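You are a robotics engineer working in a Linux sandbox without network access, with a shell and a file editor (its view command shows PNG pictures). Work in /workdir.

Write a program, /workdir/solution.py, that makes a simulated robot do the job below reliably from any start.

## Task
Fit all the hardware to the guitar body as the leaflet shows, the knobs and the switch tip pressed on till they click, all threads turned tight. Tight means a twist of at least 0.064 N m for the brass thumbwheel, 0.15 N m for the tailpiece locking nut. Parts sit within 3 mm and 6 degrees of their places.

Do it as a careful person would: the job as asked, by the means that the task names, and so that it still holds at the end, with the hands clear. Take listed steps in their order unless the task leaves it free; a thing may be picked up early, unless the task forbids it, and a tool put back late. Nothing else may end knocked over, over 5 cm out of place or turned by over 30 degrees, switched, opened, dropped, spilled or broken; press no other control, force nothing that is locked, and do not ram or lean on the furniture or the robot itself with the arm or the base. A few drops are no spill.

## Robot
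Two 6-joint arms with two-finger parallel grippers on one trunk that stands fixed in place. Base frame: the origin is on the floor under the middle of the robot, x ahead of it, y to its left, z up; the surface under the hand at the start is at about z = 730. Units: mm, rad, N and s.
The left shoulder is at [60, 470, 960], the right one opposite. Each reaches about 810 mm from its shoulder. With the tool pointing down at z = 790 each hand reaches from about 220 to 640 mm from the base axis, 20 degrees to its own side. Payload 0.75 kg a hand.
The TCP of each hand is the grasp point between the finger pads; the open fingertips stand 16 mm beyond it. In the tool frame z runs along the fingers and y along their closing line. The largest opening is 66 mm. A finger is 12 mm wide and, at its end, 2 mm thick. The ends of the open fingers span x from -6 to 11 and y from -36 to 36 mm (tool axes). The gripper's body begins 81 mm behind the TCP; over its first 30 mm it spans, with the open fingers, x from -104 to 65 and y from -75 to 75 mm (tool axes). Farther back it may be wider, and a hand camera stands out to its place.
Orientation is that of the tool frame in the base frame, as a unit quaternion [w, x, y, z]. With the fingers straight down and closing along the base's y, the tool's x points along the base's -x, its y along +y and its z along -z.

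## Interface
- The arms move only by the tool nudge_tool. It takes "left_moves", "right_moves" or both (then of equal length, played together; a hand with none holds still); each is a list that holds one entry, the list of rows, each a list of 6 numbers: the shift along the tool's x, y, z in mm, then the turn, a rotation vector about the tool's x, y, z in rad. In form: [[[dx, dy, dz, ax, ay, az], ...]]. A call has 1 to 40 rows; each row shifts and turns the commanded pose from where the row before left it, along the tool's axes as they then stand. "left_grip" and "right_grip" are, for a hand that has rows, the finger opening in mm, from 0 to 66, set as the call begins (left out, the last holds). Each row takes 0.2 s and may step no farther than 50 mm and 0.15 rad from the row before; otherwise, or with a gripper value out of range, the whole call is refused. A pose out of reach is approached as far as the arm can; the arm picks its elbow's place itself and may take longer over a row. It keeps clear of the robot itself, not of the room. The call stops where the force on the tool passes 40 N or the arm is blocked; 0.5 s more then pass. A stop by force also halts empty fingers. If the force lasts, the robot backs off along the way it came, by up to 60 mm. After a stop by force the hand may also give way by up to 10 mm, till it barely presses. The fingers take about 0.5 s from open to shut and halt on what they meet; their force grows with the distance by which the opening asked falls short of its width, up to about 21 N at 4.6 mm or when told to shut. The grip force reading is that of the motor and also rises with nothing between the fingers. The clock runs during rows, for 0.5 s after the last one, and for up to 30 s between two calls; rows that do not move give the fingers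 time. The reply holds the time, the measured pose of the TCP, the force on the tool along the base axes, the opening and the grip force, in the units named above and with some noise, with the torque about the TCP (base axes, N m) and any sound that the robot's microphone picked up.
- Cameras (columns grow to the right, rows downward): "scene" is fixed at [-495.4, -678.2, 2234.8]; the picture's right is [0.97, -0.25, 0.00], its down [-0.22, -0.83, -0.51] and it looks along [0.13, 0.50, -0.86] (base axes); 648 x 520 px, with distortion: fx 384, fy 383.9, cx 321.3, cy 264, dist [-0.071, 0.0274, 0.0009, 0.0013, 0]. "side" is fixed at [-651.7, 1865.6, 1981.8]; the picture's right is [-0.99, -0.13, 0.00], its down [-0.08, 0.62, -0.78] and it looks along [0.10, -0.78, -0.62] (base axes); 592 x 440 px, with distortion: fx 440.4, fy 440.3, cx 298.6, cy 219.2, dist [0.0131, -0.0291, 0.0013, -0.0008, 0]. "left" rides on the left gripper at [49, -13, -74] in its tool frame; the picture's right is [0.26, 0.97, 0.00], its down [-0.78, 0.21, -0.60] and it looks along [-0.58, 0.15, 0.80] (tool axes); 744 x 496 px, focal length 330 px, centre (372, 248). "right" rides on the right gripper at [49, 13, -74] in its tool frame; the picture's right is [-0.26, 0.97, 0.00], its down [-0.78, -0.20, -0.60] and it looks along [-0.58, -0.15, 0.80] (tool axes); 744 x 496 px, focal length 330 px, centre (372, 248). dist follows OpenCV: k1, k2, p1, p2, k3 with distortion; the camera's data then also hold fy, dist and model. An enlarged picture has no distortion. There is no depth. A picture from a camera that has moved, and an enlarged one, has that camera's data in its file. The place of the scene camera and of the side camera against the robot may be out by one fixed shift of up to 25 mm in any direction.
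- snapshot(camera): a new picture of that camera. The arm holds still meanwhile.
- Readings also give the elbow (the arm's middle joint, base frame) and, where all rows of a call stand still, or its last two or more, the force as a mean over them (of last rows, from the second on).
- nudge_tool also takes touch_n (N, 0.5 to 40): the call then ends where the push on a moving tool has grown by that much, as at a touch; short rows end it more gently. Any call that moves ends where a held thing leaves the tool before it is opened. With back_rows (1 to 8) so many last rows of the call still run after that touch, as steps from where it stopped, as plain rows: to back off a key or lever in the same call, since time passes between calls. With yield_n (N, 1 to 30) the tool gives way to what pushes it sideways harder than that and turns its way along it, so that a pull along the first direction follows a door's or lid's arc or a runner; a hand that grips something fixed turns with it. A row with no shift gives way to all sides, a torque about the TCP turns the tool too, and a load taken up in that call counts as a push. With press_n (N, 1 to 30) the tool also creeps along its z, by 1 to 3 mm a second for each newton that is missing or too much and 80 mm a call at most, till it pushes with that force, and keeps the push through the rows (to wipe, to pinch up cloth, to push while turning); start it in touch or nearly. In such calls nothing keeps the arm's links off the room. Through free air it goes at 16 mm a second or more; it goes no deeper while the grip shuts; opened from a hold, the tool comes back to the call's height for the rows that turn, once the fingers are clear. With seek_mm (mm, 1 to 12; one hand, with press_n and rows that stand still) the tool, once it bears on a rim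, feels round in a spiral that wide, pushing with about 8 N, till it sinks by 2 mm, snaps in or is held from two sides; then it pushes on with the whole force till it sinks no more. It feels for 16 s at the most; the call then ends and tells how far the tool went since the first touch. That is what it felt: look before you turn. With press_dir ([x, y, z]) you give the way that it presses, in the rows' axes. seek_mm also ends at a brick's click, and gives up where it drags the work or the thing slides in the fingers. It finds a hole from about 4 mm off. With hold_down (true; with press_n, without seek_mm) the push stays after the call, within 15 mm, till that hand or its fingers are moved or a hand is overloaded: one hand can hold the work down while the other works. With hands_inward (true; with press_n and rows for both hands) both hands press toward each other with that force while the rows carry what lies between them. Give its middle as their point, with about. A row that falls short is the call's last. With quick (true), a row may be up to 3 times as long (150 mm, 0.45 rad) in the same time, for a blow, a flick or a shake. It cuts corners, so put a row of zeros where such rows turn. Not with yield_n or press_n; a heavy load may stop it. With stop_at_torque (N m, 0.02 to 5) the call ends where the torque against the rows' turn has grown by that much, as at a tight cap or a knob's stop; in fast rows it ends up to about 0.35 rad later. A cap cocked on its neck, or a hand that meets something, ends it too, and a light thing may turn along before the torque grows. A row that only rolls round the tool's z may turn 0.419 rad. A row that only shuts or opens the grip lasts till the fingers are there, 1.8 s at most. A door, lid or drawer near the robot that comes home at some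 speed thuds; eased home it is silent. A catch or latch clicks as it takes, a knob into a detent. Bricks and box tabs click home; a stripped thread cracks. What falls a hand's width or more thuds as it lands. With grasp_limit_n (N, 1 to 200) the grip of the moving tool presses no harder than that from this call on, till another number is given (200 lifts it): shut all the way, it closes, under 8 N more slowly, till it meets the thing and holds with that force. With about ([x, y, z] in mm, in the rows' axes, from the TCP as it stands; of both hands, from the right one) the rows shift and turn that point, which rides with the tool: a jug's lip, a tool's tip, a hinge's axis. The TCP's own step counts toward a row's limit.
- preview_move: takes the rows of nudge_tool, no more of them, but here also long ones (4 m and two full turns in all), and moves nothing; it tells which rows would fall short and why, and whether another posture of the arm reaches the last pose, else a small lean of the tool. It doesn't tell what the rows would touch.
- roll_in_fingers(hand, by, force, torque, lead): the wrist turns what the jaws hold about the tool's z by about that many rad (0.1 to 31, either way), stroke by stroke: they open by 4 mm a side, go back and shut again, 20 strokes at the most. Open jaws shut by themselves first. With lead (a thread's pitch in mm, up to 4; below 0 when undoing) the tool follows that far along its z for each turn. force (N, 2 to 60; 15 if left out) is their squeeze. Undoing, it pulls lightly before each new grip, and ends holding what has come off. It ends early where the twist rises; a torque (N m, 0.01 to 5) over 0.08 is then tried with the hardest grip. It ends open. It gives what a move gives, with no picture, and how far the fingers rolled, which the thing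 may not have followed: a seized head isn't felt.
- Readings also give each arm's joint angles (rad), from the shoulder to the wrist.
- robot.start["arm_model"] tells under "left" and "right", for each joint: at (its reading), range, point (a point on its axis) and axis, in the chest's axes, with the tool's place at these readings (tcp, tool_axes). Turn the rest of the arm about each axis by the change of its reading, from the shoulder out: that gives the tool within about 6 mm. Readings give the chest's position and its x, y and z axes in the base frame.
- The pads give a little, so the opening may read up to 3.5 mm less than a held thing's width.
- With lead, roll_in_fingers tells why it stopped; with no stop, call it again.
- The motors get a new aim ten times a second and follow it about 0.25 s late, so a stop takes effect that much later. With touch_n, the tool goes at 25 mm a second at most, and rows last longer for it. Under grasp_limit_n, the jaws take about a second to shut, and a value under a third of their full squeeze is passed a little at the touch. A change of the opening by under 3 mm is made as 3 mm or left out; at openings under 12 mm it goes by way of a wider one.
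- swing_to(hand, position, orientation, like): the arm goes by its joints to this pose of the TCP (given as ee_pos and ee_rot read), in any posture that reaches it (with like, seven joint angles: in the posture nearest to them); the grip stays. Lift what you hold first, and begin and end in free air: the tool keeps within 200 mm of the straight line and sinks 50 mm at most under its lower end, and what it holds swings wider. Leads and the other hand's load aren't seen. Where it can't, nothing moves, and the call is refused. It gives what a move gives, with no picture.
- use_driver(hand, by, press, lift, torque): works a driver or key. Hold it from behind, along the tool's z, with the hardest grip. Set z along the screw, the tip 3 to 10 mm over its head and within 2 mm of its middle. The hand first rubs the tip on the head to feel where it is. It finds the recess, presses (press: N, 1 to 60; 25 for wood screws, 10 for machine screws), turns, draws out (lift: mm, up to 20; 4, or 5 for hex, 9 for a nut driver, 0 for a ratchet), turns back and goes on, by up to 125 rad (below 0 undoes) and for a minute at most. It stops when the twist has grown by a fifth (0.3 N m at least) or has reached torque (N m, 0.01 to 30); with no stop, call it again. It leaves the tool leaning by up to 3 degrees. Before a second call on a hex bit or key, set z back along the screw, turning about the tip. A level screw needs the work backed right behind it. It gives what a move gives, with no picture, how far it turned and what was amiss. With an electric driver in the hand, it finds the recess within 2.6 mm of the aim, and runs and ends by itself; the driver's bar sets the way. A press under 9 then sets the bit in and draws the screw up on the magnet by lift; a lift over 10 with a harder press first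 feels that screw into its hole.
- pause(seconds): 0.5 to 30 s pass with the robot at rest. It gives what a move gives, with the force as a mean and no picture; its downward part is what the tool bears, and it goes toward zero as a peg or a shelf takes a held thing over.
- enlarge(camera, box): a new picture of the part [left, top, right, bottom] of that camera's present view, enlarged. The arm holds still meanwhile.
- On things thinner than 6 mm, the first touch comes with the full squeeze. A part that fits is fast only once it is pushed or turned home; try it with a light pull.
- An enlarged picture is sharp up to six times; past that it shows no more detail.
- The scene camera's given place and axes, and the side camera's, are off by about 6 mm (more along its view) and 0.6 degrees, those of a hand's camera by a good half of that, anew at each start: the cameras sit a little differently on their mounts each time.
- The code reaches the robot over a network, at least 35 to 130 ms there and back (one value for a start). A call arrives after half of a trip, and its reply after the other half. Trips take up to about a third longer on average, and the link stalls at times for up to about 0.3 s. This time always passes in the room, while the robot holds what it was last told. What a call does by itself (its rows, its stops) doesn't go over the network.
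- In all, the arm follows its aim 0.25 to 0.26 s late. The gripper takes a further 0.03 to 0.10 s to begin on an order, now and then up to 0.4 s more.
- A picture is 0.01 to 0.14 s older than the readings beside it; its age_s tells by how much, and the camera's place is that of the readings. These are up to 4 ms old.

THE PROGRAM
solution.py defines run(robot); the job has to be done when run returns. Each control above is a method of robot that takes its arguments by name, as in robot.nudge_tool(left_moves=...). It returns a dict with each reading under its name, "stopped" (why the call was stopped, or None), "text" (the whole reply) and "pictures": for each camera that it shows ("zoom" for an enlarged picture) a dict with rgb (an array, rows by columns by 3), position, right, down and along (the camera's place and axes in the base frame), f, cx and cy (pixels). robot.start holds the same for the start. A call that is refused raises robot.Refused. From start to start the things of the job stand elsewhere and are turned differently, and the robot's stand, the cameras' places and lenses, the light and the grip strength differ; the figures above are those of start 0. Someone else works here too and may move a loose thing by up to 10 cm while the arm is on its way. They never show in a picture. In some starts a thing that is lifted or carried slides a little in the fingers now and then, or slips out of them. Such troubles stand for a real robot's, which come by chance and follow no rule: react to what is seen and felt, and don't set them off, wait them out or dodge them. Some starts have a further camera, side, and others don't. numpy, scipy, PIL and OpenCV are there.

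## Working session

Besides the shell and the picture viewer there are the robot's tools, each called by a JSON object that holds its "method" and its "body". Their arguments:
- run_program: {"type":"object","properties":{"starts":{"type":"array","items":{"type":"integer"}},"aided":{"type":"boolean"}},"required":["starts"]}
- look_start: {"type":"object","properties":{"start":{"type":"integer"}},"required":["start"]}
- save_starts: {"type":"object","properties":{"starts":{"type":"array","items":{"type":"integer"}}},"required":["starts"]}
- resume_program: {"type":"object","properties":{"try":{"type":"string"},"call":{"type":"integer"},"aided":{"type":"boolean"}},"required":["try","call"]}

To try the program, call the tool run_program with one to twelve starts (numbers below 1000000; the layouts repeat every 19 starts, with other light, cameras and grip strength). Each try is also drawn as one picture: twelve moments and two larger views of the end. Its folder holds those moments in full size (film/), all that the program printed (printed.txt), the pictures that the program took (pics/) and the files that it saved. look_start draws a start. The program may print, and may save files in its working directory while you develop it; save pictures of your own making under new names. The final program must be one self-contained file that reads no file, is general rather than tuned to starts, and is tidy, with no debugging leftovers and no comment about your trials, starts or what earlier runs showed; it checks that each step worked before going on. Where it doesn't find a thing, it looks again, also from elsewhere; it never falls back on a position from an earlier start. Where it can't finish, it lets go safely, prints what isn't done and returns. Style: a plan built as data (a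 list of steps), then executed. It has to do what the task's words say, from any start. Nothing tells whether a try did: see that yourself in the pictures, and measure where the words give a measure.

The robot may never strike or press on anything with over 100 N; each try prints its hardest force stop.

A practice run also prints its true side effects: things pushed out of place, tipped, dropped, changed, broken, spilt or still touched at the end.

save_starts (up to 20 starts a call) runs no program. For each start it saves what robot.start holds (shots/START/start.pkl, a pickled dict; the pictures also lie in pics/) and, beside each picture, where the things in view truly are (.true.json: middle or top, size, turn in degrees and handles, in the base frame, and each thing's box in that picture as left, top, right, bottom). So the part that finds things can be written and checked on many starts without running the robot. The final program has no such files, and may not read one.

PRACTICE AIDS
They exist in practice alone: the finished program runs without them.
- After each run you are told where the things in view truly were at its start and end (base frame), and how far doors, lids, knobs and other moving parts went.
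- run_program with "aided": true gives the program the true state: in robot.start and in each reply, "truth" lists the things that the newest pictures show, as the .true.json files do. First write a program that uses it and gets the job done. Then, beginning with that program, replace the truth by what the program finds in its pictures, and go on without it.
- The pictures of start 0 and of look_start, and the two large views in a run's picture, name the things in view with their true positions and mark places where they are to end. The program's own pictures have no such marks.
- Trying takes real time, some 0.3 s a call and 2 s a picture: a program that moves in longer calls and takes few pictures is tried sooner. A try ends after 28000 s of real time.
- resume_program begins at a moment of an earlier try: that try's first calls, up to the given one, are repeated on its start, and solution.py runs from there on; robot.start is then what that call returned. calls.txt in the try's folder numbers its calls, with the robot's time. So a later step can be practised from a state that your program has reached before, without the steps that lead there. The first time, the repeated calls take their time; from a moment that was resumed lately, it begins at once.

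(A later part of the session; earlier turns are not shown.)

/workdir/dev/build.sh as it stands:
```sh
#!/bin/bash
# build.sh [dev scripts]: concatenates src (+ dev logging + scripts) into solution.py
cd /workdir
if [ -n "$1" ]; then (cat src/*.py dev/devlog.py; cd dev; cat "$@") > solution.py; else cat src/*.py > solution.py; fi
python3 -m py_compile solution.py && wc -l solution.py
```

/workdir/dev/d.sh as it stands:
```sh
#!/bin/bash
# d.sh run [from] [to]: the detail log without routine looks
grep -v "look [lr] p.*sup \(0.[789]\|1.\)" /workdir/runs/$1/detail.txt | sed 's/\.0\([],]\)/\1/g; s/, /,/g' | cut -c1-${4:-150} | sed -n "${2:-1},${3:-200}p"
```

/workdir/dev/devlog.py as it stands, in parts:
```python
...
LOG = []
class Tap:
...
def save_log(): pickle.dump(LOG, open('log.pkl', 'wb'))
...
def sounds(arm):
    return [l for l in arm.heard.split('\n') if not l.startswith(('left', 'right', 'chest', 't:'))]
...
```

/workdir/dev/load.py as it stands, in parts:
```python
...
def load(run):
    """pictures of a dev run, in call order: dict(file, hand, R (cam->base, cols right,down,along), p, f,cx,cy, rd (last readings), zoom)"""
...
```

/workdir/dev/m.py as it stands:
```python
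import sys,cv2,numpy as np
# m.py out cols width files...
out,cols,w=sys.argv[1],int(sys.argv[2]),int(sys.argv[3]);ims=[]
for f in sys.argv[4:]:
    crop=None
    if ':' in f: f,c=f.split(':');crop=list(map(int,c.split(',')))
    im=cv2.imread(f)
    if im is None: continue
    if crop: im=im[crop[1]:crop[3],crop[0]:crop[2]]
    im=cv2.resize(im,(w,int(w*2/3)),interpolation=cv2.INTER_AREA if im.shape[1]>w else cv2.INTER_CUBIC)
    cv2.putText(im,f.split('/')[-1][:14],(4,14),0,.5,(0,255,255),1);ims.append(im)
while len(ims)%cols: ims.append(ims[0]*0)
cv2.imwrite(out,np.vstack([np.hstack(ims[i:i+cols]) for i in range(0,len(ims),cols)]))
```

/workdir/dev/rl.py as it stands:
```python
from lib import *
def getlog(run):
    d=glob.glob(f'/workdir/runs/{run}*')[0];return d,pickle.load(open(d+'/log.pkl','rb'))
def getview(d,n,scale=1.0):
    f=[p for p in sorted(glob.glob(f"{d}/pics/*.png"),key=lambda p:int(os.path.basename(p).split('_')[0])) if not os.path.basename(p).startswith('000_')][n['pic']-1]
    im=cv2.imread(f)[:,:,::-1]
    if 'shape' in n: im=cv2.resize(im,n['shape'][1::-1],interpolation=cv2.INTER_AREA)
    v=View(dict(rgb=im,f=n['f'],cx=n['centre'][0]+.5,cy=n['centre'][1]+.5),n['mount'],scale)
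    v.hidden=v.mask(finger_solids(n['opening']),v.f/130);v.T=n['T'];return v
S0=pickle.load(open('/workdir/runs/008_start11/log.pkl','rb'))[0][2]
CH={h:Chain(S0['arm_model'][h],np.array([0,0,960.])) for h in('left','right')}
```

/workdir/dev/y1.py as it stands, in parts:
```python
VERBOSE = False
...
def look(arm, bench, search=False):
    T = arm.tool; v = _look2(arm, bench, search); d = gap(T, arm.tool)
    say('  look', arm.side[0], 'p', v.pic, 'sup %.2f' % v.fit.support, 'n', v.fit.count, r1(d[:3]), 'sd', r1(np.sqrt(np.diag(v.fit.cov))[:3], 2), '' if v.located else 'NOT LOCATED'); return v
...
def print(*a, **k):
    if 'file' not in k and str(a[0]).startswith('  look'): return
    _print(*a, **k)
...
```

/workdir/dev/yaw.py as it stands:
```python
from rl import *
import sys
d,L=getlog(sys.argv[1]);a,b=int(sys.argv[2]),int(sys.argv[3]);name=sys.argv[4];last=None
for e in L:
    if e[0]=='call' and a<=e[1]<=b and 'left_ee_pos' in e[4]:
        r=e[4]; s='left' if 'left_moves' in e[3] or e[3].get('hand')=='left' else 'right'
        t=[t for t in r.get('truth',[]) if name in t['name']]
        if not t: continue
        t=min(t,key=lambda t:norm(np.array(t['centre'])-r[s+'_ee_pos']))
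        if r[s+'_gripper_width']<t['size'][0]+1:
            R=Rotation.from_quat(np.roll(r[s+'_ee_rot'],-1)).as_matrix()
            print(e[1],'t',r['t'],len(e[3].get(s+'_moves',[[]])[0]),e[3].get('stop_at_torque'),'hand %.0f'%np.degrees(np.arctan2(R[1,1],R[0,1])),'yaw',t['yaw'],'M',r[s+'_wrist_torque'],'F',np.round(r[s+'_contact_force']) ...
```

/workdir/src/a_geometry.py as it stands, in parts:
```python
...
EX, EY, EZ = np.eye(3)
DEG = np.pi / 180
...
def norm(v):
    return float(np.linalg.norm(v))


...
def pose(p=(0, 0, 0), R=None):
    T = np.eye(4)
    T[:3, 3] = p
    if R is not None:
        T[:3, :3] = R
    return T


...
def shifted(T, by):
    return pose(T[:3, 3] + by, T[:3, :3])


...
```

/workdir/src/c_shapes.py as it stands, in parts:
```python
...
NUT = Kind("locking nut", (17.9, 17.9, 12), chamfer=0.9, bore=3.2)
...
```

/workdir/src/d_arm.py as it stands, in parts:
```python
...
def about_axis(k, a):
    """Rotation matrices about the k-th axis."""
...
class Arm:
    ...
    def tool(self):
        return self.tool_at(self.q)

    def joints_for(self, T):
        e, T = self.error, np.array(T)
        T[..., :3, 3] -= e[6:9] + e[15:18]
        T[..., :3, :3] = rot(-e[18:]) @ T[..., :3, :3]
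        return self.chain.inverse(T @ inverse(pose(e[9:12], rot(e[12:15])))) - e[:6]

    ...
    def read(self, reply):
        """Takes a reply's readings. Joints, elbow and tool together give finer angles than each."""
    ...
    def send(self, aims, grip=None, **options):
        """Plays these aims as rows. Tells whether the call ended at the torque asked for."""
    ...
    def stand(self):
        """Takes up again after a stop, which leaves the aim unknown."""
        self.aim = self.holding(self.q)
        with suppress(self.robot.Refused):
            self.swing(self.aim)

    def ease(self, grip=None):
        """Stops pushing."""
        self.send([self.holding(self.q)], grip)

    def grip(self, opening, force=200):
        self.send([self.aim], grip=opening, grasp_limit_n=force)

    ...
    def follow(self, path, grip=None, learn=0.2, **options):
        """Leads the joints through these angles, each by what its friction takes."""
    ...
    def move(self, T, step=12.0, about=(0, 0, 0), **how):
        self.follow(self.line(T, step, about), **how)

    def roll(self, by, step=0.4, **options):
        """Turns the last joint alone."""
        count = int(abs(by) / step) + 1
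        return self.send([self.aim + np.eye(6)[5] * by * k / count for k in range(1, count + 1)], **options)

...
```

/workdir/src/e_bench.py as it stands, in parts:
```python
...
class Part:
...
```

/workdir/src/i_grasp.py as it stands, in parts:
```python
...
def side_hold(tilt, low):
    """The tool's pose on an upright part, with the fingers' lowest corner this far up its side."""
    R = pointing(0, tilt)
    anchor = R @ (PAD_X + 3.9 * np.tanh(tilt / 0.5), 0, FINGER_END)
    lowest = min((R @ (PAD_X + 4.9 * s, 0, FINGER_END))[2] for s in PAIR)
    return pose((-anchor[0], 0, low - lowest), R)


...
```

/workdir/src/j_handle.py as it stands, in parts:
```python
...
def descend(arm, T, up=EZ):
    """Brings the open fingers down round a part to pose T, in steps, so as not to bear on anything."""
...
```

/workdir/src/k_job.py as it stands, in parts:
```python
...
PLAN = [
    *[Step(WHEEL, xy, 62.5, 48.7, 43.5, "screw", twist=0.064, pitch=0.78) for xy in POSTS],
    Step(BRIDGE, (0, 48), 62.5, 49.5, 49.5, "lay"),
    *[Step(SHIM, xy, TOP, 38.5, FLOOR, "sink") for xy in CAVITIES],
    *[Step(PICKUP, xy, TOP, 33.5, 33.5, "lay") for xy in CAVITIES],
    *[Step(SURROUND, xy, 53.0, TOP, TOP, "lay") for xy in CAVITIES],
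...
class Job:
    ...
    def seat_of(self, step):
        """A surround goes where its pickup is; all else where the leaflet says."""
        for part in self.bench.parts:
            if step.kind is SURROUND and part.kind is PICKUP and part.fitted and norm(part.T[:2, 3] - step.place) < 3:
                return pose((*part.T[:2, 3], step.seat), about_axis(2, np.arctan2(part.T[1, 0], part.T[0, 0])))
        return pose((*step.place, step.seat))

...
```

```bash
cd /workdir; dev/d.sh 028_start140 1 900 125 | grep  "stroke\|RECOV\|probe" | sed 's/   */ /g' | sed -n '5,18p' ; dev/d.sh 028_start140 1 900 125 | grep -B3 -A3 "RECOV" | sed 's/   */ /g' | head -8; echo; dev/d.sh 028_start119 1 900 125 | grep  "STROKE\|stroke\|gauge\|RECOV\|probe\|measure" | sed 's/   */ /g; s/ w 1[0-9.]* \[\]//' | awk '/STROKE/{n=0} {n++} n<5||/STOP|probe|gauge|measure/'
```

```text
[157 386s] stroke k 45 turns 4.94 z 58.5 pad [0.5,-0.2,63.7] M [0.16,0.09,0.05] F [9,-8,-6] w 16.8 []
[165 419s] stroke k 45 turns 5.92 z 57.8 pad [-0.4,0.2,63.3] M [-0.05,-0.22,0.06] F [5,-6,-10] w 16.8 []
[177 447s] stroke STOP k 26 turns 6.52 z 56.9 pad [-0.3,0.2,62.4] M [0.16,0.09,0.01] F [2,-0,-0] w 16.8 []
[184 464s] stroke k 4 turns 6.65 z 56.9 pad [-0.2,-0.9,61.7] M [-0.03,-0.1,0.22] F [-6,3,4] w 16.8 []
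[190 472s] stroke STOP k 4 turns 6.78 z 56.9 pad [-0.2,0.6,61.6] M [-0.11,-0.04,-0.04] F [-1,1,-1] w 16.8 []
[196 483s] stroke k 4 turns 6.92 z 56.9 pad [0.3,-0.9,61.6] M [-0.02,-0.24,0.27] F [-8,3,4] w 16.8 []
[202 492s] stroke STOP k 7 turns 7.11 z 56.8 pad [0.2,0.7,61.3] M [-0.02,-0.02,-0.13] F [-3,2,-1] w 16.8 []
[208 503s] stroke k 4 turns 7.25 z 56.9 pad [0.3,-0.9,61.5] M [0.01,-0.13,0.21] F [-7,3,4] w 16.8 []
[214 513s] stroke STOP k 9 turns 7.48 z 56.8 pad [1.3,2,62.4] M [0.09,-0.22,0.12] F [-3,0,-0] w 16.8 []
[220 525s] stroke k 4 turns 7.62 z 56.9 pad [0.3,-1.7,61.6] M [0,0,0.21] F [-3,0,3] w 16.8 []
[226 534s] stroke STOP k 7 turns 7.81 z 56.8 pad [0.6,2.1,62] M [0.1,-0.37,0.06] F [1,-0,1] w 16.8 []
[232 545s] stroke k 4 turns 7.95 z 56.9 pad [0.4,-0.1,62] M [-0.02,-0.24,0.16] F [-7,4,5] w 16.8 []
[238 553s] stroke STOP k 4 turns 8.08 z 56.9 pad [0.4,0.1,61.2] M [-0.05,0.03,-0.1] F [2,-1,1] w 16.8 []
[244 563s] stroke k 4 turns 8.21 z 57.1 pad [-0.7,-1.9,61.7] M [-0.13,-0.03,0.24] F [-6,3,2] w 17.2 []
[367 750s] reach [-0.2,0.3,0.6] n 1
[369 755s] stroke k 4 turns 11.03 z 56.9 pad [-0.4,-1.2,62.1] M [0,-0.12,0.22] F [-8,3,3] w 16.8 []
[372 759s] reach [-0.3,0.5,0] n 1
[375 769s] RECOVER the left arm was stopped: stopped in row 17 (left hand): the held thing left the tool; the commanded pose 
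[377 771s] STEP locking nut at (-41,102)
[377 771s] STROKE left tilt -5 deg 337.5
[380 778s] gauge 62.0 -> 57.0 [-0.4,-0.1,56] sup 0.65 p 58 T[-43,102,57] t0
--

[85 201s] STROKE left tilt 20 deg 120.0
[89 213s] gauge 48.7 -> 48.7 [-0.1,0,48.7] sup 0.74 p 34 T[-37,48,48] t0
[96 226s] stroke k 16 turns 0.38 z 48.4 pad [-1.4,-1.4,49.1] M [-0.03,-0.12,0.13] F [-14,11,2]
[103 240s] stroke k 16 turns 0.77 z 48.1 pad [-1.8,-1.8,49.3] M [-0.08,-0.19,0.14] F [-14,11,2]
[117 273s] gauge 47.6 -> 47.5 [-0.1,-0,47.5] sup 0.79 p 35 T[-37,48,47] t0
[150 338s] gauge 46.5 -> 46.4 [-0.1,0.1,46.4] sup 0.78 p 36 T[-38,50,46] t0
[183 407s] gauge 45.4 -> 45.4 [-0.2,0.3,45.4] sup 0.75 p 37 T[-38,51,45] t0
[216 472s] gauge 44.4 -> 44.3 [-0.1,0.2,44.3] sup 0.80 p 38 T[-39,52,44] t0
[242 527s] gauge 43.2 -> 43.8 [-0.1,0.1,43.8] sup 0.80 p 39 T[-39,53,44] t0
[249 540s] stroke STOP k 16 turns 8.05 z 43.5 pad [-0.3,2.3,44.2] M [0.08,0.06,-0.05] F [4,-3,1]
[252 546s] gauge 43.5 -> 43.8 [-0.1,0.1,43.8] sup 0.68 p 40 T[-39,53,44] t0
[262 560s] stroke STOP k 0 turns 8.23 z 43.7 pad [1.4,-0,45] M [0.09,0.01,-0.01] F [-4,6,-2]
[265 563s] gauge 43.7 -> 43.8 [-0.1,0.1,43.8] sup 0.70 p 41 T[-39,53,44] t0
[275 579s] stroke STOP k 4 turns 8.50 z 43.7 pad [0.9,-0.5,44.8] M [-0.08,-0.08,-0.04] F [-6,9,1]
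[278 583s] gauge 43.7 -> 43.8 [-0.1,0.2,43.8] sup 0.68 p 42 T[-39,53,44] t0
[294 611s] stroke STOP k 0 turns 9.07 z 43.4 pad [1.9,0.1,44.5] M [0.04,-0.09,-0.02] F [-5,6,-1]
[297 613s] gauge 43.4 -> 43.7 [-0,0.1,43.7] sup 0.73 p 43 T[-39,53,44] t0
[301 617s] stroke STOP k 0 turns 9.12 z 43.7 pad [2.9,0.3,44.7] M [0.14,0.02,0.05] F [-0,2,0]
[304 619s] gauge 43.7 -> 43.8 [-0,0.1,43.8] sup 0.77 p 44 T[-39,53,44] t0
[316 631s] probe [-0.07,-0.24,-0.2,-0.26,-0.21,-0.19,-0.25,-0.24] grip 22.9 []
[321 635s] measure [-0.1,0,0.8] [-0,-1.7,-0.1] sup 0.73 True p 46 T[-39,53,44] t0
[350 683s] STROKE left tilt 35 deg 90.0
[353 691s] gauge 48.7 -> 48.6 [-0,0,48.6] sup 0.64 p 53 T[35,53,48] t0
[358 700s] stroke k 12 turns 0.30 z 48.4 pad [-1.7,-2.1,48.9] M [-0.09,-0.04,0.1] F [-17,13,2]
[363 710s] stroke k 12 turns 0.60 z 48.2 pad [-1.6,-3.3,49.3] M [-0.05,-0.15,0.03] F [-18,12,3]
[391 766s] gauge 47.4 -> 47.3 [-0,0,47.3] sup 0.64 p 54 T[35,53,47] t0
[425 831s] gauge 46.2 -> 46.2 [-0,0,46.2] sup 0.63 p 55 T[35,53,46] t0
[466 904s] gauge 45.0 -> 44.9 [0,0.1,44.9] sup 0.64 p 56 T[34,53,45] t0
[502 974s] stroke STOP k 12 turns 7.20 z 43.8 pad [-1.3,-2.6,45.3] M [-0.06,0.08,0] F [-2,2,-1]
[505 979s] gauge 43.8 -> 43.8 [0,0,43.8] sup 0.64 p 57 T[34,53,44] t0
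[509 984s] stroke STOP k 1 turns 7.27 z 43.7 pad [2.3,-0.2,45.8] M [0.06,0.04,0.02] F [-2,2,-2]
[512 986s] gauge 43.7 -> 43.7 [0.1,0.1,43.7] sup 0.60 p 58 T[34,53,44] t0
[522 996s] probe [0.04,-0.16,-0.11,-0.11,-0.14,-0.13,-0.31,-0.23] grip 22.7 []
[527 1001s] measure [-0,0,0.4] [-0.1,-0.6,-0.1] sup 0.66 True p 60 T[34,53,44] t0
[558 1048s] measure [-0.2,-0.3,0.2] [-2.5,-0,0.7] sup 0.81 True p 68 T[-3,54,49.5] t0
```

```bash
cd /workdir/dev; export PYTHONPATH=$PYTHONPATH:.; python3 yaw.py 028_start140 170 245 nut | grep -v " 0 None" | cut -c1-105; python3 yaw.py 028_start119 236 316 thumbwheel | grep -v " 0 None"| cut -c1-105
```

```text
175 t 437.3 1 None hand -138 yaw 106.0 M [0.04, 0.0, 0.06] F [-2.  1.  4.] g 27.7 
176 t 446.6 40 0.08 hand 29 yaw -79.0 M [-0.1, -0.12, -0.15] F [-4.  2. -2.] g 27.6 stopped in row 27 (le
183 t 458.1 1 None hand -138 yaw -79.0 M [0.1, 0.04, -0.01] F [-1. -0. -1.] g 28.2 
184 t 463.7 13 0.2 hand -167 yaw -89.0 M [-0.03, -0.1, 0.22] F [-6.  3.  4.] g 28.6 
188 t 468.8 1 None hand -138 yaw -89.0 M [0.01, -0.06, -0.1] F [-3.  2.  6.] g 27.7 
189 t 470.9 40 0.08 hand -165 yaw -90.0 M [0.01, 0.11, -0.08] F [ 1. -1.  1.] g 28.3 stopped in row 5 (le
195 t 477.1 1 None hand -137 yaw -88.0 M [-0.08, -0.22, 0.0] F [-8.  4.  6.] g 28.4 
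196 t 482.7 13 0.2 hand -167 yaw -92.0 M [-0.02, -0.24, 0.27] F [-8.  3.  4.] g 28.4 
200 t 487.3 1 None hand -138 yaw -92.0 M [0.12, 0.05, 0.02] F [1. 0. 7.] g 28.0 
201 t 491.0 40 0.08 hand 169 yaw -92.0 M [0.02, 0.1, -0.18] F [ 2. -1. -0.] g 28.2 stopped in row 8 (left
207 t 497.8 1 None hand -138 yaw -92.0 M [0.01, -0.02, 0.01] F [-2.  1.  6.] g 28.2 
208 t 503.4 13 0.2 hand -167 yaw -93.0 M [0.01, -0.13, 0.21] F [-7.  3.  4.] g 28.5 
212 t 508.0 1 None hand -137 yaw -93.0 M [-0.03, -0.16, 0.12] F [-8.  5.  6.] g 28.2 
213 t 511.9 40 0.08 hand 157 yaw -95.0 M [-0.07, -0.21, -0.2] F [ 2. -1.  3.] g 28.4 stopped in row 10 (l
219 t 519.0 1 None hand -137 yaw -95.0 M [-0.17, -0.05, -0.02] F [-4.  4.  5.] g 27.5 
220 t 525.1 13 0.2 hand -167 yaw -95.0 M [0.0, 0.0, 0.21] F [-3.  0.  3.] g 28.2 
224 t 529.7 1 None hand -137 yaw -95.0 M [-0.03, -0.11, 0.07] F [-3.  3.  5.] g 28.0 
225 t 533.2 40 0.08 hand 171 yaw -95.0 M [0.02, -0.41, -0.26] F [-1.  0.  4.] g 27.2 stopped in row 8 (le
231 t 539.4 1 None hand -138 yaw -95.0 M [-0.11, -0.16, -0.02] F [-3.  3.  7.] g 28.0 
232 t 545.0 13 0.2 hand -167 yaw -96.0 M [-0.02, -0.24, 0.16] F [-7.  4.  5.] g 27.5 
236 t 550.2 1 None hand -138 yaw -96.0 M [0.09, 0.07, -0.04] F [-3.  2.  5.] g 27.7 
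237 t 552.5 40 0.08 hand -172 yaw -96.0 M [-0.03, 0.12, -0.11] F [ 2. -0.  1.] g 27.9 stopped in row 6 (l
243 t 558.6 1 None hand -138 yaw -84.0 M [-0.11, -0.14, 0.05] F [-5.  2.  5.] g 27.9 
244 t 563.0 13 0.2 hand -167 yaw -85.0 M [-0.13, -0.03, 0.24] F [-6.  3.  2.] g 27.3 
238 t 515.6 1 None hand 97 yaw 57.0 M [-0.08, -0.19, 0.12] F [-8. 10.  2.] g 22.9 
239 t 522.4 17 0.08 hand -23 yaw 57.0 M [-0.02, -0.11, 0.33] F [-14.  12.   2.] g 23.0 
247 t 532.2 1 None hand 97 yaw 57.0 M [-0.1, -0.15, 0.06] F [-8. 10.  2.] g 23.0 
248 t 539.3 17 0.08 hand -23 yaw 57.0 M [0.01, -0.09, 0.05] F [-6.  7.  1.] g 23.1 stopped in row 17 (lef
254 t 547.9 1 None hand 97 yaw 57.0 M [0.06, 0.1, 0.21] F [ 10. -18.   0.] g 22.9 
255 t 552.6 13 0.114 hand 67 yaw 57.0 M [0.1, -0.02, 0.25] F [ 10. -14.   0.] g 22.9 
260 t 558.2 1 None hand 97 yaw 57.0 M [-0.09, -0.11, 0.01] F [-1.  2.  0.] g 22.8 
261 t 559.2 17 0.08 hand 94 yaw 58.0 M [-0.09, -0.08, -0.15] F [-8. 13. -2.] g 22.9 stopped in row 3 (lef
267 t 564.7 1 None hand 97 yaw 58.0 M [-0.04, -0.19, 0.12] F [-11.  16.   0.] g 23.1 
268 t 570.2 13 0.114 hand 67 yaw 57.0 M [0.12, 0.0, 0.29] F [  9. -14.  -2.] g 23.0 
273 t 576.5 1 None hand 97 yaw 57.0 M [-0.05, -0.16, -0.02] F [ 4. -4. -1.] g 23.0 
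274 t 578.5 17 0.08 hand 67 yaw 57.0 M [-0.09, -0.01, -0.08] F [-8. 10. -0.] g 22.7 stopped in row 6 (lef
280 t 585.1 1 None hand 97 yaw 57.0 M [-0.03, -0.11, 0.12] F [-1. -0. -0.] g 22.8 
281 t 589.5 13 0.114 hand 67 yaw 57.0 M [0.13, 0.01, 0.28] F [ 10. -14.   0.] g 22.8 
286 t 594.8 1 None hand 97 yaw 57.0 M [0.12, -0.02, 0.08] F [ 11. -17.   0.] g 22.9 
287 t 600.8 17 0.08 hand -23 yaw 57.0 M [0.03, -0.1, 0.31] F [-15.  12.   3.] g 23.1 
292 t 609.3 1 None hand 97 yaw 57.0 M [0.02, 0.09, -0.08] F [ 7. -9.  0.] g 23.1 
293 t 610.2 17 0.08 hand 94 yaw 57.0 M [-0.02, 0.03, -0.12] F [-9. 13. -0.] g 23.0 stopped in row 3 (left
299 t 615.2 1 None hand 97 yaw 57.0 M [-0.07, -0.01, -0.1] F [ 3. -4.  0.] g 23.0 
300 t 616.3 13 0.114 hand 95 yaw 57.0 M [-0.17, -0.02, -0.13] F [-9. 13.  0.] g 23.0 stopped in row 3 (le
309 t 623.8 1 None hand 97 yaw 57.0 M [-0.08, -0.13, 0.04] F [-9. 14. -0.] g 22.9 
310 t 624.8 2 None hand 96 yaw 57.0 M [0.15, 0.01, 0.31] F [  8. -13.  -3.] g 23.0 
311 t 625.8 2 None hand 94 yaw 57.0 M [0.07, -0.02, 0.24] F [  8. -13.  -4.] g 22.8 
312 t 626.8 2 None hand 93 yaw 57.0 M [0.09, 0.09, 0.31] F [ 12. -16.  -3.] g 23.2 
313 t 627.7 2 None hand 91 yaw 57.0 M [0.04, 0.07, 0.24] F [ 10. -13.  -2.] g 22.6 
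314 t 628.7 2 None hand 90 yaw 57.0 M [0.11, -0.03, 0.24] F [ 11. -16.  -4.] g 22.6 
315 t 629.6 2 None hand 88 yaw 57.0 M [0.05, 0.15, 0.28] F [ 12. -16.  -4.] g 22.7 
316 t 630.6 2 None hand 87 yaw 57.0 M [0.04, 0.11, 0.27] F [ 10. -16.  -4.] g 23.1 
```

```bash
cd /workdir/dev; export PYTHONPATH=$PYTHONPATH:.; cat > tq.py <<'E'
from rl import *
import sys
for run in sys.argv[1:]:
    d,L=getlog(run);calls={e[1]:e for e in L if e[0]=='call'};out=[]
    for e in L:
        if e[0]=='follow':
            n=e[1];c=calls[n['call']];r=c[4];s=n['side']
            if c[2]=='nudge_tool' and 15<r[s+'_gripper_width']<20 and n['learn']==0 and n['path'][-1][5]-n['q0'][5]>0.01 and r[s+'_gripper_force']>15 and (c[3].get('stop_at_torque') or len(n['path'])==1):
                R=Rotation.from_quat(np.roll(r[s+'_ee_rot'],-1)).as_matrix()
                out.append('%d%s:%.0f/%.0f'%(n['call'],'f' if len(n['path'])==1 else 's' if len(n['path'])==12 else '',(n['aim']-n['q'])[5]*1040,-100*R[:,2]@r[s+'_wrist_torque']))
    print(run,' '.join(out))
E
python3 tq.py 028_start119 028_start143 028_start140 | cut -c1-1100
```

```text
028_start119 96:2/8 103:-4/6 109:2/3 114:-3/3 123:-5/10 131:-4/7 139:-5/8 147:-14/6 156:-10/3 164:-11/7 172:-10/7 180:-8/-2 189:-10/6 197:-9/8 205:-6/4 213:-5/5 219:-8/8 225:-6/18 231:-6/27 239:-0/27 255s:9/20 268s:13/24 281s:19/23 287:9/26 310f:8/24 311f:11/20 312f:10/26 313f:2/21 314f:2/19 315f:13/25 316f:10/24 358s:11/6 363s:1/-6 371s:2/0 377s:-1/1 383s:-3/4 388s:3/8 394s:7/-2 400s:3/-0 406s:-1/13 412s:-1/1 417s:-2/-1 422s:7/5 431s:6/2 439s:5/4 447s:-2/-1 452s:-14/-5 457s:-2/-2 463s:-4/-1 469s:-0/-0 477s:-7/1 482s:-5/3 490s:7/1 495s:-0/3 516f:6/16 517f:9/11 518f:11/11 519f:13/15 520f:6/13 521f:10/31 522f:10/23
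028_start143 149:-2/5 156:7/6 165:4/12 173:10/6 184:8/15 194:8/6 213s:10/18 227s:13/22 243s:5/16 259s:12/16 274s:11/11 290s:7/9 302s:-1/10 314s:2/6 326s:5/10 340s:7/10 353s:4/16 366s:3/8 378s:7/13 390s:5/13 409f:8/13 410f:2/8 411f:14/7 412f:15/13 413f:16/20 414f:8/22 415f:21/30 548:6/7 555:6/8 564:7/11 571:4/8 581:9/19 588:9/13 607s:10/12 622s:5/12 634s:5/12 646s:5/15 660s:8/17 672s:9/16 684s:6/8 697s:10/14 716f:9/18 717f:4/9 718f:6/10 719f:-0/7 720f:0/11 721f:12/20 722f:14/21 745s:12/16 757s:10/16 769s:9/19 781s:7/10 793s:16/24 805s:10/25 817s:13/22 830s:15/18 842s:8/22 855s:15/24 867s:13/24 879s:13/28 899f:6/21 900f:7/19 901f:10/15 902f:12/21 903f:11/16 904f:8/14 905f:12/22 926s:13/28 938s:13/34 950s:15/24 962s:17/23 981f:6/23 982f:14/24 983f:13/29 984f:15/26 985f:11/23 986f:4/14 987f:4/20
028_start140 124:1/8 131:-6/6 140:2/5 147:3/4 157:1/5 165:3/5 184s:13/21 196s:12/25 208s:12/20 220s:14/21 232s:8/14 244s:12/23 258s:7/23 276s:18/23 290s:12/20 305s:12/25 319s:12/23 331s:5/19 345s:1/17 357s:4/21 369s:5/21 394s:12/23 406s:10/18 422s:3/20 437s:4/18 449s:9/21 463s:10/20 475s:15/24 488s:14/16 503s:5/12 515s:-0/11 527s:13/10 542s:7/10 555s:1/9 567s:-1/13 581s:6/13 595s:13/9 609s:12/11 623s:4/9 635s:4/6 647s:8/19 665s:6/3 679s:-3/9 693s:9/12 707s:6/9 719s:12/15 733s:4/9 747s:-0/6 759s:8/21 774s:4/8 786s:4/9 800s:0/9 813s:11/13 826s:8/13 838s:2/8 852s:9/6 872s:7/10 884s:1/7 898s:2/6 910s:6/12 922s:4/5 936s:2/7 948s:11/12 962s:14/17 976s:1/15 990s:5/14 1003s:7/10 1018s:-3/9 1032s:11/17 1044s:11/13 1059s:5/13 1072s:6/13 1087s:9/13 1099s:4/16 1111s:7/17 1123s:-1/13 1130:9/6 1145s:0/14
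```

```bash
cd /workdir; ls runs/028_start143/*.pkl; python3 - <<'E'
import pickle,glob
out=[]
for f in sorted(glob.glob('/workdir/runs/02[5-8]*/log.pkl')):
    L=pickle.load(open(f,'rb'));g=[max(e[4].get('left_gripper_force',0),e[4].get('right_gripper_force',0)) for e in L if e[0]=='call']
    out.append('%s:%.0f'%(f.split('start')[1].split('/')[0],sorted(g)[-3]))
print(out)
E
cat > dev/x9.py <<'E'
def run(robot):
    r = Tap(robot); ROB.append(r)
    class U(pickle.Unpickler):
        def persistent_load(s, i): return r if i[0] == 'robot' else globals()[i[1]]
    job = U(open('/workdir/runs/028_start143/state112.pkl', 'rb')).load(); arm = job.arms[0]; bench = job.bench
    arm.read(robot.start); arm.stand(); arm.grip(36); step = PLAN[10]; part = Part(NUT, job.seat_of(step))
    def yaw():
        t = [t for t in LOG[-1][4]['truth'] if 'nut' in t['name']] if LOG[-1][0] == 'call' else [t for t in LOG[-2][4]['truth'] if 'nut' in t['name']]
        return int(min(t, key=lambda t: norm(np.array(t['centre']) - (408, 152, 802)))['yaw'])
    def tq(n=1):
        v = [-arm.torque @ arm.tool[:3, 2]]
        for _ in range(n - 1): arm.send([arm.aim]); v.append(-arm.torque @ arm.tool[:3, 2])
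        return [int(100 * x) for x in v]
    def P(a, tilt=-5, low=4.8, dx=0): return pose(part.T[:3, 3], about_axis(2, a * DEG)) @ pose((dx, 0, 0)) @ side_hold(tilt * DEG, low)
    def take(a, *k):
        arm.grip(36); arm.move(shifted(arm.tool, 12 * EZ), 6)
        for s in np.linspace(0, 1, 2)[1:]: arm.follow([arm.q + (arm.joints_for(shifted(P(a, *k), 12 * EZ)) - arm.q) * j / 12 for j in range(1, 13)])
        look(arm, bench); descend(arm, P(a, *k)); arm.grip(0)
    def sweep(a, b, n, *k, **o): return arm.follow(arm.joints_for([P(x, *k) for x in np.linspace(a, b, n + 1)[1:]]), learn=0, **o)
    a0 = float(np.degrees(np.arctan2(-arm.tool[1, 0], -arm.tool[0, 0]))); print('a0', a0)
    try:
        take(a0); print('yaw', yaw()); sweep(a0, a0 - 170, 22); out = []
        for k in range(22):
            a = a0 - 170 - 3 * k; sweep(a, a - 3, 1); t = tq(2); out.append('%d:%d,%d' % (yaw(), *t))
        print('ramp', ' '.join(out)); arm.ease()
        for torque in (0.15, 0.2, 0.3):
            take(a0 - 170, 0, 4.8, -3.5)
            rep = r.roll_in_fingers(hand='left', by=1.0, force=60, torque=torque, lead=0.1); arm.read(rep)
            print('roll', torque, yaw(), [l for l in sounds(arm) if l][:3]); arm.stand()
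        for name, k in (('t-5', (-5, 4.8, 0)), ('deep', (0, 1, 0)), ('t20', (20, 2, 0)), ('t40', (40, 2, 0)), ('dx-3', (0, 2, -3))):
            base = 0 if name != 't20' and name != 't40' else 0
            take(base + 15, *k); out = []
            for j in range(5): sweep(15 - 6 * j, 9 - 6 * j, 2, *k); out += tq()
            print(name, out, 'yaw', yaw(), 'w', arm.opening); arm.ease()
        take(-15, 0, 2); out = []
        for j in range(10): sweep(-15 + 2 * j, -13 + 2 * j, 1, 0, 2); t = tq(2); out.append('%d:%d,%d' % (yaw(), *t))
        print('undo', ' '.join(out)); arm.ease(); arm.grip(36)
    except Exception: traceback.print_exc(limit=-3, file=__import__('sys').stdout)
    save_log()
ROB = []; VERBOSE = False
E
dev/build.sh x9.py
```

```text
runs/028_start143/log.pkl
runs/028_start143/state105.pkl
runs/028_start143/state112.pkl
runs/028_start143/state2.pkl
runs/028_start143/state420.pkl
runs/028_start143/state512.pkl
runs/028_start143/state728.pkl
runs/028_start143/state911.pkl
['117:23', '140:28', '159:1', '174:34', '117:22', '119:23', '140:28', '143:30', '155:34', '158:0', '159:34', '117:23', '119:24', '140:29', '143:30', '155:34', '158:34', '159:33']
2080 solution.py
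```

{"method": "resume_program", "body": {"try": "runs/028_start143", "call": 202, "aided": true}}

```text
start 143: the program ran to its end; ended at 729 s after 182 calls; force stops 0; side effects: none; picture: runs/029_start143/film.png
truly, at the start (base frame, mm): maple pickup shim middle [339.0, -208.0, 743.0], turned -90.0 degrees; nickel pickup middle [440.0, -208.0, 749.0], turned -90.0 degrees; pickup surround middle [550.0, -208.0, 750.0], turned -90.0 degrees; maple pickup shim middle [307.0, -315.0, 743.0], turned 167.0 degrees; nickel pickup middle [445.0, -354.0, 740.0], turned 110.0 degrees; pickup surround middle [550.0, -284.0, 750.0], turned -90.0 degrees; six-saddle bridge middle [532.0, 340.0, 752.0], turned 0.0 degrees; tailpiece bar middle [578.0, 340.0, 754.0], turned 0.0 degrees; brass thumbwheel middle [482.0, 390.0, 749.0], turned 90.0 degrees; tailpiece locking nut middle [427.0, 429.0, 740.0], turned 158.0 degrees; brass thumbwheel middle [482.0, 338.0, 749.0], turned 90.0 degrees; tailpiece locking nut middle [430.0, 326.0, 745.0], turned 90.0 degrees; white volume knob middle [346.0, 435.0, 737.0], turned -161.0 degrees; white volume knob middle [265.0, 167.0, 737.0], turned -151.0 degrees; black tone knob middle [280.0, 295.0, 746.0], turned 138.0 degrees; black tone knob middle [267.0, 439.0, 737.0], turned -175.0 degrees
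truly, at the end (base frame, mm): maple pickup shim middle [339.0, -208.0, 743.0], turned -90.0 degrees; nickel pickup middle [440.0, -208.0, 749.0], turned -90.0 degrees; pickup surround middle [550.0, -208.0, 750.0], turned -90.0 degrees; maple pickup shim middle [307.0, -315.0, 743.0], turned 167.0 degrees; nickel pickup middle [445.0, -354.0, 740.0], turned 110.0 degrees; pickup surround middle [550.0, -284.0, 750.0], turned -90.0 degrees; six-saddle bridge middle [532.0, 340.0, 752.0], turned 0.0 degrees; tailpiece bar middle [448.0, 152.0, 792.0], turned -90.0 degrees; brass thumbwheel middle [482.0, 338.0, 749.0], turned 90.0 degrees; tailpiece locking nut middle [407.0, 152.0, 802.0], turned -40.0 degrees; white volume knob middle [265.0, 167.0, 737.0], turned -151.0 degrees; black tone knob middle [280.0, 295.0, 746.0], turned 138.0 degrees; black tone knob middle [267.0, 439.0, 737.0], turned -175.0 degrees; switch tip middle [394.0, 324.0, 744.0], turned 157.0 degrees; sunburst guitar body middle [448.0, 50.0, 771.0], turned -90.0 degrees; teal job board middle [444.0, 50.0, 740.0], turned -90.0 degrees
a0 127.34108233967838
yaw 174
ramp 1:17,17 -2:18,19 -5:18,15 -8:15,20 -11:22,15 -14:16,18 -17:21,18 -19:21,22 -22:23,24 -25:20,16 -28:22,22 -31:28,20 -33:25,24 -35:34,28 -36:33,26 -36:29,20 -36:32,22 -37:27,28 -37:18,20 -37:25,17 -37:12,6 -37:19,12
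roll 0.15 -38 ['fingers rolled: 0.436', 'strokes: 2', 'stopped: the twist at the wrist rose to the torque asked for']
roll 0.2 -38 ['fingers rolled: 0.384', 'strokes: 2', 'stopped: the twist at the wrist rose to the torque asked for']
roll 0.3 -38 ['fingers rolled: 0.279', 'strokes: 2', 'stopped: the twist at the wrist rose to the torque asked for']
t-5 [21, 35, 30, 27, 22] yaw -38 w 17.0
deep [16, 27, 30, 29, 23] yaw -39 w 17.0
t20 [15, 25, 23, 20, 10] yaw -40 w 17.0
t40 [11, 31, 22, 38, 0] yaw -40 w 17.0
dx-3 [11, 24, 37, 33, 22] yaw -41 w 16.8
undo -41:-28,-21 -41:-22,-21 -41:-23,-21 -40:-13,-12 -40:-20,-17 -40:-17,-14 -40:-18,-15 -40:-20,-11 -40:-22,-23 -40:-21,-18
```

```bash
cd /workdir/dev; export PYTHONPATH=$PYTHONPATH:.; cat > tq2.py <<'E'
from rl import *
import sys
for run in sys.argv[1:]:
    d,L=getlog(run);calls={e[1]:e for e in L if e[0]=='call'};out={}
    for e in L:
        if e[0]=='follow':
            n=e[1];c=calls[n['call']];r=c[4];s=n['side'];p=np.vstack([n['q0'],n['path']])
            if c[2]!='nudge_tool':continue
            w=p[-1][5]-p[-2][5]
            if abs(w)<0.02:continue
            R=Rotation.from_quat(np.roll(r[s+'_ee_rot'],-1)).as_matrix()
            k=('free' if r[s+'_gripper_width']>24 else 'grip%d'%min(len(n['path']),13) if c[3].get('stop_at_torque') else 'x')+('+' if w>0 else '-')
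            if k[0]!='x':out.setdefault(k,[]).append(-R[:,2]@r[s+'_wrist_torque'])
    print(run,{k:'%.3f sd %.3f n%d'%(np.mean(v),np.std(v),len(v)) for k,v in out.items()})
E
python3 tq2.py 028_start117 028_start119 028_start143 028_start140; cd ..;  dev/d.sh 028_start155 1 900 140 | grep -v "look\|reach\|SEARCH" | sed 's/   */ /g' | sed -n '1,200p' | awk '/INSERT/{f=1} /STEP white/{exit} f'
```

```text
028_start117 {'free+': '0.105 sd 0.033 n3', 'free-': '-0.087 sd 0.031 n74', 'grip13+': '0.100 sd 0.033 n18', 'grip12+': '0.171 sd 0.030 n7', 'grip10+': '0.037 sd 0.044 n36'}
028_start119 {'free+': '0.076 sd 0.039 n3', 'free-': '-0.066 sd 0.030 n57', 'grip13+': '0.093 sd 0.080 n21', 'grip12+': '0.038 sd 0.077 n26'}
028_start143 {'free+': '0.088 sd 0.035 n5', 'free-': '-0.067 sd 0.025 n101', 'grip13+': '0.096 sd 0.040 n12', 'grip12+': '0.169 sd 0.064 n38'}
028_start140 {'free+': '0.096 sd 0.020 n2', 'free-': '-0.066 sd 0.029 n152', 'grip13+': '0.057 sd 0.011 n7', 'grip12+': '0.142 sd 0.055 n71'}
[93 229s] INSERT tilt -44
[99 242s] hold [-0,0.1,0.2] [-0.3,0.1,-0.2] sup 0.77 w 9.7 p 38 [90.2,-132.7,68.9] T[90,-133,68.5] t1
[100 244s] bring [88,-134,62] miss [-0.9,0.3,-1.7] z 60.3 Fz 2 T[87,-134,60.5] t1
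[101 245s] bring [88,-134,55.8] miss [0.1,0.5,1.5] z 57.3 Fz 6 T[88,-134,57.5] t0
[102 247s] press 9 [87.5,-134.9,54.9] F [10,7,9] T[88,-134,54.5] t4
[103 248s] bring [88,-134,52] miss [-0.2,-0.4,2.3] z 54.3 Fz 8 T[88,-134,54.5] t5
[104 248s] hold [0.9,-0.1,0.5] [0.3,4.9,0.2] sup 0.78 w 9.7 p 39 [88.2,-133.6,54.6] T[88,-134,54.5] t5
[105 250s] bring [88,-134,50.6] miss [0.1,0.3,3.8] z 54.3 Fz 8 T[88,-134,54.5] t0
[106 252s] press 9 [88.1,-134.4,53] F [12,7,11] T[88,-134,52.5] t2
[117 280s] press 16 [88.2,-134.8,68.1] F [9,5,18] T[87,-134,52.5] t7
[119 283s] tamp [88,-134,67.5] 16 -> 68.1
[127 306s] press 24 [88,-136.8,68.4] F [0,2,21] T[87,-134,53.5] t10
[129 309s] tamp [88,-134,67.5] 24 -> 68.4
[137 319s] press 32 [86.9,-136.3,67.6] F [2,4,29] T[87,-134,52.5] t10
[139 322s] tamp [88,-134,67.5] 32 -> 67.6
[142 324s] measure [-0.2,0.1,3.3] [0.9,-1.8,-0] sup 0.89 True p 44 T[88,-134,52.5] t2
[142 324s] RECOVER the switch tip at (88,-134) doesn't click home
[143 325s] STEP switch tip at (88,-134)
[150 334s] HEARD : snap
[150 334s] press 16 [86.4,-136.7,63.4] F [-0,1,16] CLICK T[88,-134,48.5] t15
[152 337s] tamp [88,-134,67.5] 16 -> 63.4
[155 338s] measure [-0.1,0.1,-0.4] [1.3,-0.9,-0] sup 0.76 True p 47 T[88,-134,48.5] t2
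```

```bash
cd /workdir; for r in 158 159; do dev/d.sh 028_start$r 1 900 140 | grep -v "look\|reach\|SEARCH\|  tamp" | sed 's/   */ /g' | awk '/INSERT/{f=1} /STEP white/{exit} f'; done; dev/d.sh 028_start158 1 900 140 | grep "seen\|RECOV\|PICK\|ident\|STAGE" | sed 's/   */ /g' | head -32
```

```text
[142 388s] INSERT tilt -50
[148 403s] hold [0.1,0.1,-0.1] [-0.1,0.3,-0.1] sup 0.92 w 9.8 p 57 [86.1,-134.3,66.4] T[86,-134,65.5] t1
[149 404s] bring [88,-134,62] miss [-1,-0.2,-0.7] z 61.3 Fz 4 T[87,-134,60.5] t1
[150 406s] bring [88,-134,55.8] miss [0.3,-0.1,2.6] z 58.4 Fz 6 T[88,-134,57.5] t1
[151 408s] press 9 [88.1,-135.4,53.9] F [4,7,12] T[88,-134,53.5] t3
[152 409s] bring [88,-134,52] miss [0.1,-1,2] z 54.0 Fz 4 T[88,-134,53.5] t4
[153 409s] hold [0.6,0,0.9] [-0.2,4.6,-0.3] sup 0.83 w 9.8 p 58 [88.1,-133.9,53.8] T[88,-134,53.5] t4
[154 411s] bring [88,-134,50] miss [0.2,-0,3.6] z 53.6 Fz -1 T[88,-134,53.5] t0
[155 412s] HEARD : snap
[155 412s] press 9 [88.4,-134.7,49.1] F [12,8,10] CLICK T[88,-134,48.5] t4
[161 418s] measure [0,-0.5,1.2] [-2.3,-0.9,-0] sup 0.90 True p 60 T[88,-134,48.5] t2
[64 179s] INSERT tilt 56
[69 188s] hold [0.3,-0.3,-0.5] [-0.1,-0.3,0.1] sup 0.70 w 9.7 p 30 [88.4,-134.1,72.2] T-
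[70 190s] bring [88,-134,62] miss [0.6,-0.2,1.5] z 63.5 Fz 5 T-
[71 192s] bring [88,-134,55.8] miss [0.5,-0.6,3] z 58.8 Fz 5 T-
[72 194s] press 9 [87.7,-133.1,55] F [5,-6,9] T-
[73 195s] bring [88,-134,52] miss [0.1,0.8,2.3] z 54.3 Fz 5 T-
[74 195s] hold [-1.3,0.3,1.8] [-0.1,-4.5,0.2] sup 0.87 w 9.7 p 31 [89,-135.3,54.3] T-
[75 197s] bring [88,-134,50.3] miss [0.2,-1.7,4.2] z 54.5 Fz 3 T-
[76 199s] press 9 [88.6,-135,53.5] F [14,-13,8] T-
[87 222s] press 16 [87.8,-135.1,67.8] F [9,9,18] T-
[96 234s] press 24 [87.7,-135.7,67.4] F [17,16,23] T-
[106 247s] press 32 [89,-134.8,67.6] F [10,12,30] T-
[111 251s] measure [-0.2,-0,2.8] [-0.2,-0,0] sup 0.68 True p 36 T-
[111 251s] RECOVER the switch tip at (88,-134) doesn't click home
[112 252s] STEP switch tip at (88,-134)
[119 261s] press 16 [88.2,-135.4,67.7] F [4,5,17] T-
[128 273s] press 24 [89.1,-135.1,67.9] F [5,7,25] T-
[137 285s] press 32 [87,-136,66.5] F [0,3,29] T-
[142 289s] measure [-0.3,-0,1.4] [0.7,3.1,-0] sup 0.67 True p 41 T-
[142 289s] RECOVER the switch tip at (88,-134) doesn't click home
[143 290s] STEP switch tip at (88,-134)
[152 301s] press 16 [88.3,-135,66.4] F [13,13,17] T-
[161 312s] press 24 [87.6,-134.6,65.3] F [9,10,22] T-
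[162 314s] HEARD : snap
[166 317s] measure [-0.1,-0,1.1] [0.4,2.9,-0] sup 0.68 True p 45 T-
[32 98s] identify [-6.1,332.1,6.1] -> locking nut [-6,332.1,6.3] [0,-0.01,1] 0.75 [None,0]
[53 137s] PICK switch tip [-185.8,156.5,-1.2] right tilt 20 cost 3.5
[57 157s] seen switch tip [-184.4,157.5,-1.5] [0.01,-0.01,1] merit 0.55 p 27
[59 175s] PICK switch tip [-184.4,157.5,-1.5] left tilt 40 cost 12.1
[63 184s] seen switch tip [-185.2,158.2,-0.9] [-0,0,-1] merit 0.66 p 29
[63 184s] RECOVER the switch tip isn't at [-184. 157. -1.]
[70 210s] PICK switch tip [-185.7,156.5,-1.3] right tilt 20 cost 3.4
[74 218s] seen switch tip [-184.5,156.2,-1] [0.02,0.01,1] merit 0.55 p 33
[76 235s] PICK switch tip [-184.5,156.2,-1] left tilt 41 cost 11.4
[80 243s] seen switch tip [-184.9,159.2,-0.3] [-0.01,-0.01,-1] merit 0.68 p 35
[80 243s] RECOVER the switch tip isn't at [-185. 156. -1.]
[93 278s] identify [-41.1,55.1,51] -> switch tip [-37.8,49.3,50.5] [0.83,0.45,-0.32] 0.28 [0.19,None]
[100 298s] identify [-37.8,49.3,50.5] -> thumbwheel [-30.1,50.7,58.2] [0.66,0.31,0.68] 0.12 [None,0.2]
[101 305s] PICK switch tip [-185.5,156.6,-1.3] right tilt 20 cost 3.3
[105 313s] seen switch tip [-184.7,156.1,-0.8] [0.01,0.01,1] merit 0.52 p 47
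[107 329s] PICK switch tip [-184.7,156.1,-0.8] left tilt -36 cost 10.8
[111 335s] seen switch tip [-185.1,156.7,-0.8] [-0.01,-0.01,-1] merit 0.83 p 49
[118 345s] STAGE [-84,-101.4,47.5] [0.94,-0.34,0] tilt 52
[131 370s] PICK switch tip [-76.7,-103.8,47.5] right tilt 40 cost 4.0
[135 379s] seen switch tip [-79.2,-102.8,47] [0.94,-0.34,0] merit 0.81 p 54
[162 423s] PICK knob [-180,215.1,3] left tilt -1 cost 2.3
[166 428s] seen knob [-179.6,214.7,2.7] [-0.43,0.01,0.9] merit 0.74 p 62
[192 460s] PICK knob [-76.1,388.3,-1.3] left tilt -5 cost 2.1
[197 470s] seen knob [-75.9,387.9,-1.3] [-0,0,1] merit 0.74 p 70
[197 470s] PICK knob [-75.9,387.9,-1.3] left tilt 45 cost 7.6
[202 485s] seen knob [-75.4,386.8,-1.5] [-0,-0.01,-1] merit 0.74 p 72
[202 485s] RECOVER the knob isn't at [-76. 388. -1.]
[208 497s] PICK knob [-75.8,387.4,-2] left tilt -5 cost 2.1
[212 507s] seen knob [-75.6,387.9,-2] [-0,-0,1] merit 0.65 p 76
```

```bash
cd /workdir/runs/028_start158; python3 ../../dev/m.py /tmp/a.png 3 420 070seen.jpg 072seen.jpg 076seen.jpg 027seen.jpg 029seen.jpg 049seen.jpg; grep -h "identify" ../02[5-8]*/detail.txt | sed 's/.*-> *//' | awk '{print}' | grep -v "0\.[012][0-9] \[" | sed 's/\[[-0-9., ]*\] //' | sort | uniq | head -50
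```

```text
black knob [0.0, -0.0, 1.0] 0.38 [None, 0.03]
black knob [0.0, -0.01, 1.0] 0.31 [None, 0.02]
black knob [0.0, 0.0, 1.0] 0.37 [None, 0.02]
locking nut [-0.0, 1.0, 0.0] 0.60 [0.52, None]
locking nut [-0.01, -0.0, 1.0] 0.44 [None, 0.03]
locking nut [-0.01, 1.0, -0.0] 0.64 [0.5, 0.0]
locking nut [-0.02, 1.0, -0.01] 0.68 [0.5, 0.01]
locking nut [-0.02, 1.0, -0.0] 0.70 [0.5, 0.0]
locking nut [-0.03, 1.0, -0.0] 0.69 [0.5, 0.0]
locking nut [-0.03, 1.0, -0.0] 0.71 [0.53, 0.01]
locking nut [0.0, -0.0, 1.0] 0.76 [None, 0.01]
locking nut [0.0, -0.01, 1.0] 0.39 [None, 0.0]
locking nut [0.0, -0.01, 1.0] 0.44 [None, 0.01]
locking nut [0.0, -0.01, 1.0] 0.44 [None, 0.0]
locking nut [0.0, -0.01, 1.0] 0.75 [None, 0.0]
locking nut [0.0, -0.01, 1.0] 0.76 [None, 0.0]
locking nut [0.0, -0.01, 1.0] 0.77 [None, 0.0]
locking nut [0.0, 0.0, 1.0] 0.34 [None, 0.0]
locking nut [0.0, 0.01, 1.0] 0.41 [None, 0.32]
locking nut [0.01, 0.0, 1.0] 0.44 [None, 0.01]
locking nut [0.02, 1.0, -0.0] 0.71 [0.44, 0.01]
locking nut [0.02, 1.0, -0.0] 0.74 [0.39, 0.01]
locking nut [0.05, 0.6, 0.8] 0.81 [None, 0.0]
locking nut [0.05, 0.61, 0.79] 0.71 [None, 0.0]
switch tip [-0.0, 0.0, 1.0] 0.35 [None, 0.26]
switch tip [-0.03, -0.06, 1.0] 0.45 [None, 0.42]
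switch tip [-0.05, -0.03, 1.0] 0.32 [None, 0.5]
switch tip [0.06, 1.0, 0.01] 0.65 [0.14, 0.01]
switch tip [0.09, 1.0, 0.0] 0.57 [0.13, 0.02]
switch tip [0.39, 0.92, -0.0] 0.79 [0.29, 0.01]
switch tip [0.39, 0.92, 0.0] 0.75 [0.29, 0.01]
switch tip [0.51, 0.47, -0.72] 0.35 [0.45, None]
switch tip [0.51, 0.86, 0.0] 0.47 [0.02, None]
switch tip [0.52, 0.85, -0.02] 0.59 [0.01, None]
switch tip [0.52, 0.85, 0.0] 0.48 [0.01, None]
switch tip [0.75, 0.66, -0.01] 0.65 [0.01, None]
switch tip [0.76, 0.65, -0.01] 0.68 [0.01, 0.27]
switch tip [0.76, 0.65, -0.01] 0.69 [0.01, 0.3]
switch tip [0.76, 0.65, -0.0] 0.69 [0.0, 0.26]
switch tip [0.76, 0.65, -0.0] 0.69 [0.01, 0.24]
switch tip [0.76, 0.65, -0.0] 0.72 [0.02, 0.28]
switch tip [0.99, 0.15, -0.01] 0.71 [0.38, None]
switch tip [1.0, -0.06, 0.02] 0.37 [None, None]
thumbwheel [-0.0, -0.01, 1.0] 0.37 [None, 0.27]
thumbwheel [-0.01, -0.01, 1.0] 0.81 [None, 0.59]
thumbwheel [-0.02, 0.01, 1.0] 0.77 [None, 0.64]
thumbwheel [-0.02, 0.02, 1.0] 0.84 [None, 0.19]
white knob [-0.0, -0.0, 1.0] 0.82 [None, 0.01]
white knob [-0.0, 0.0, 1.0] 0.34 [None, 0.0]
white knob [-0.01, -0.02, 1.0] 0.37 [None, 0.2]
```

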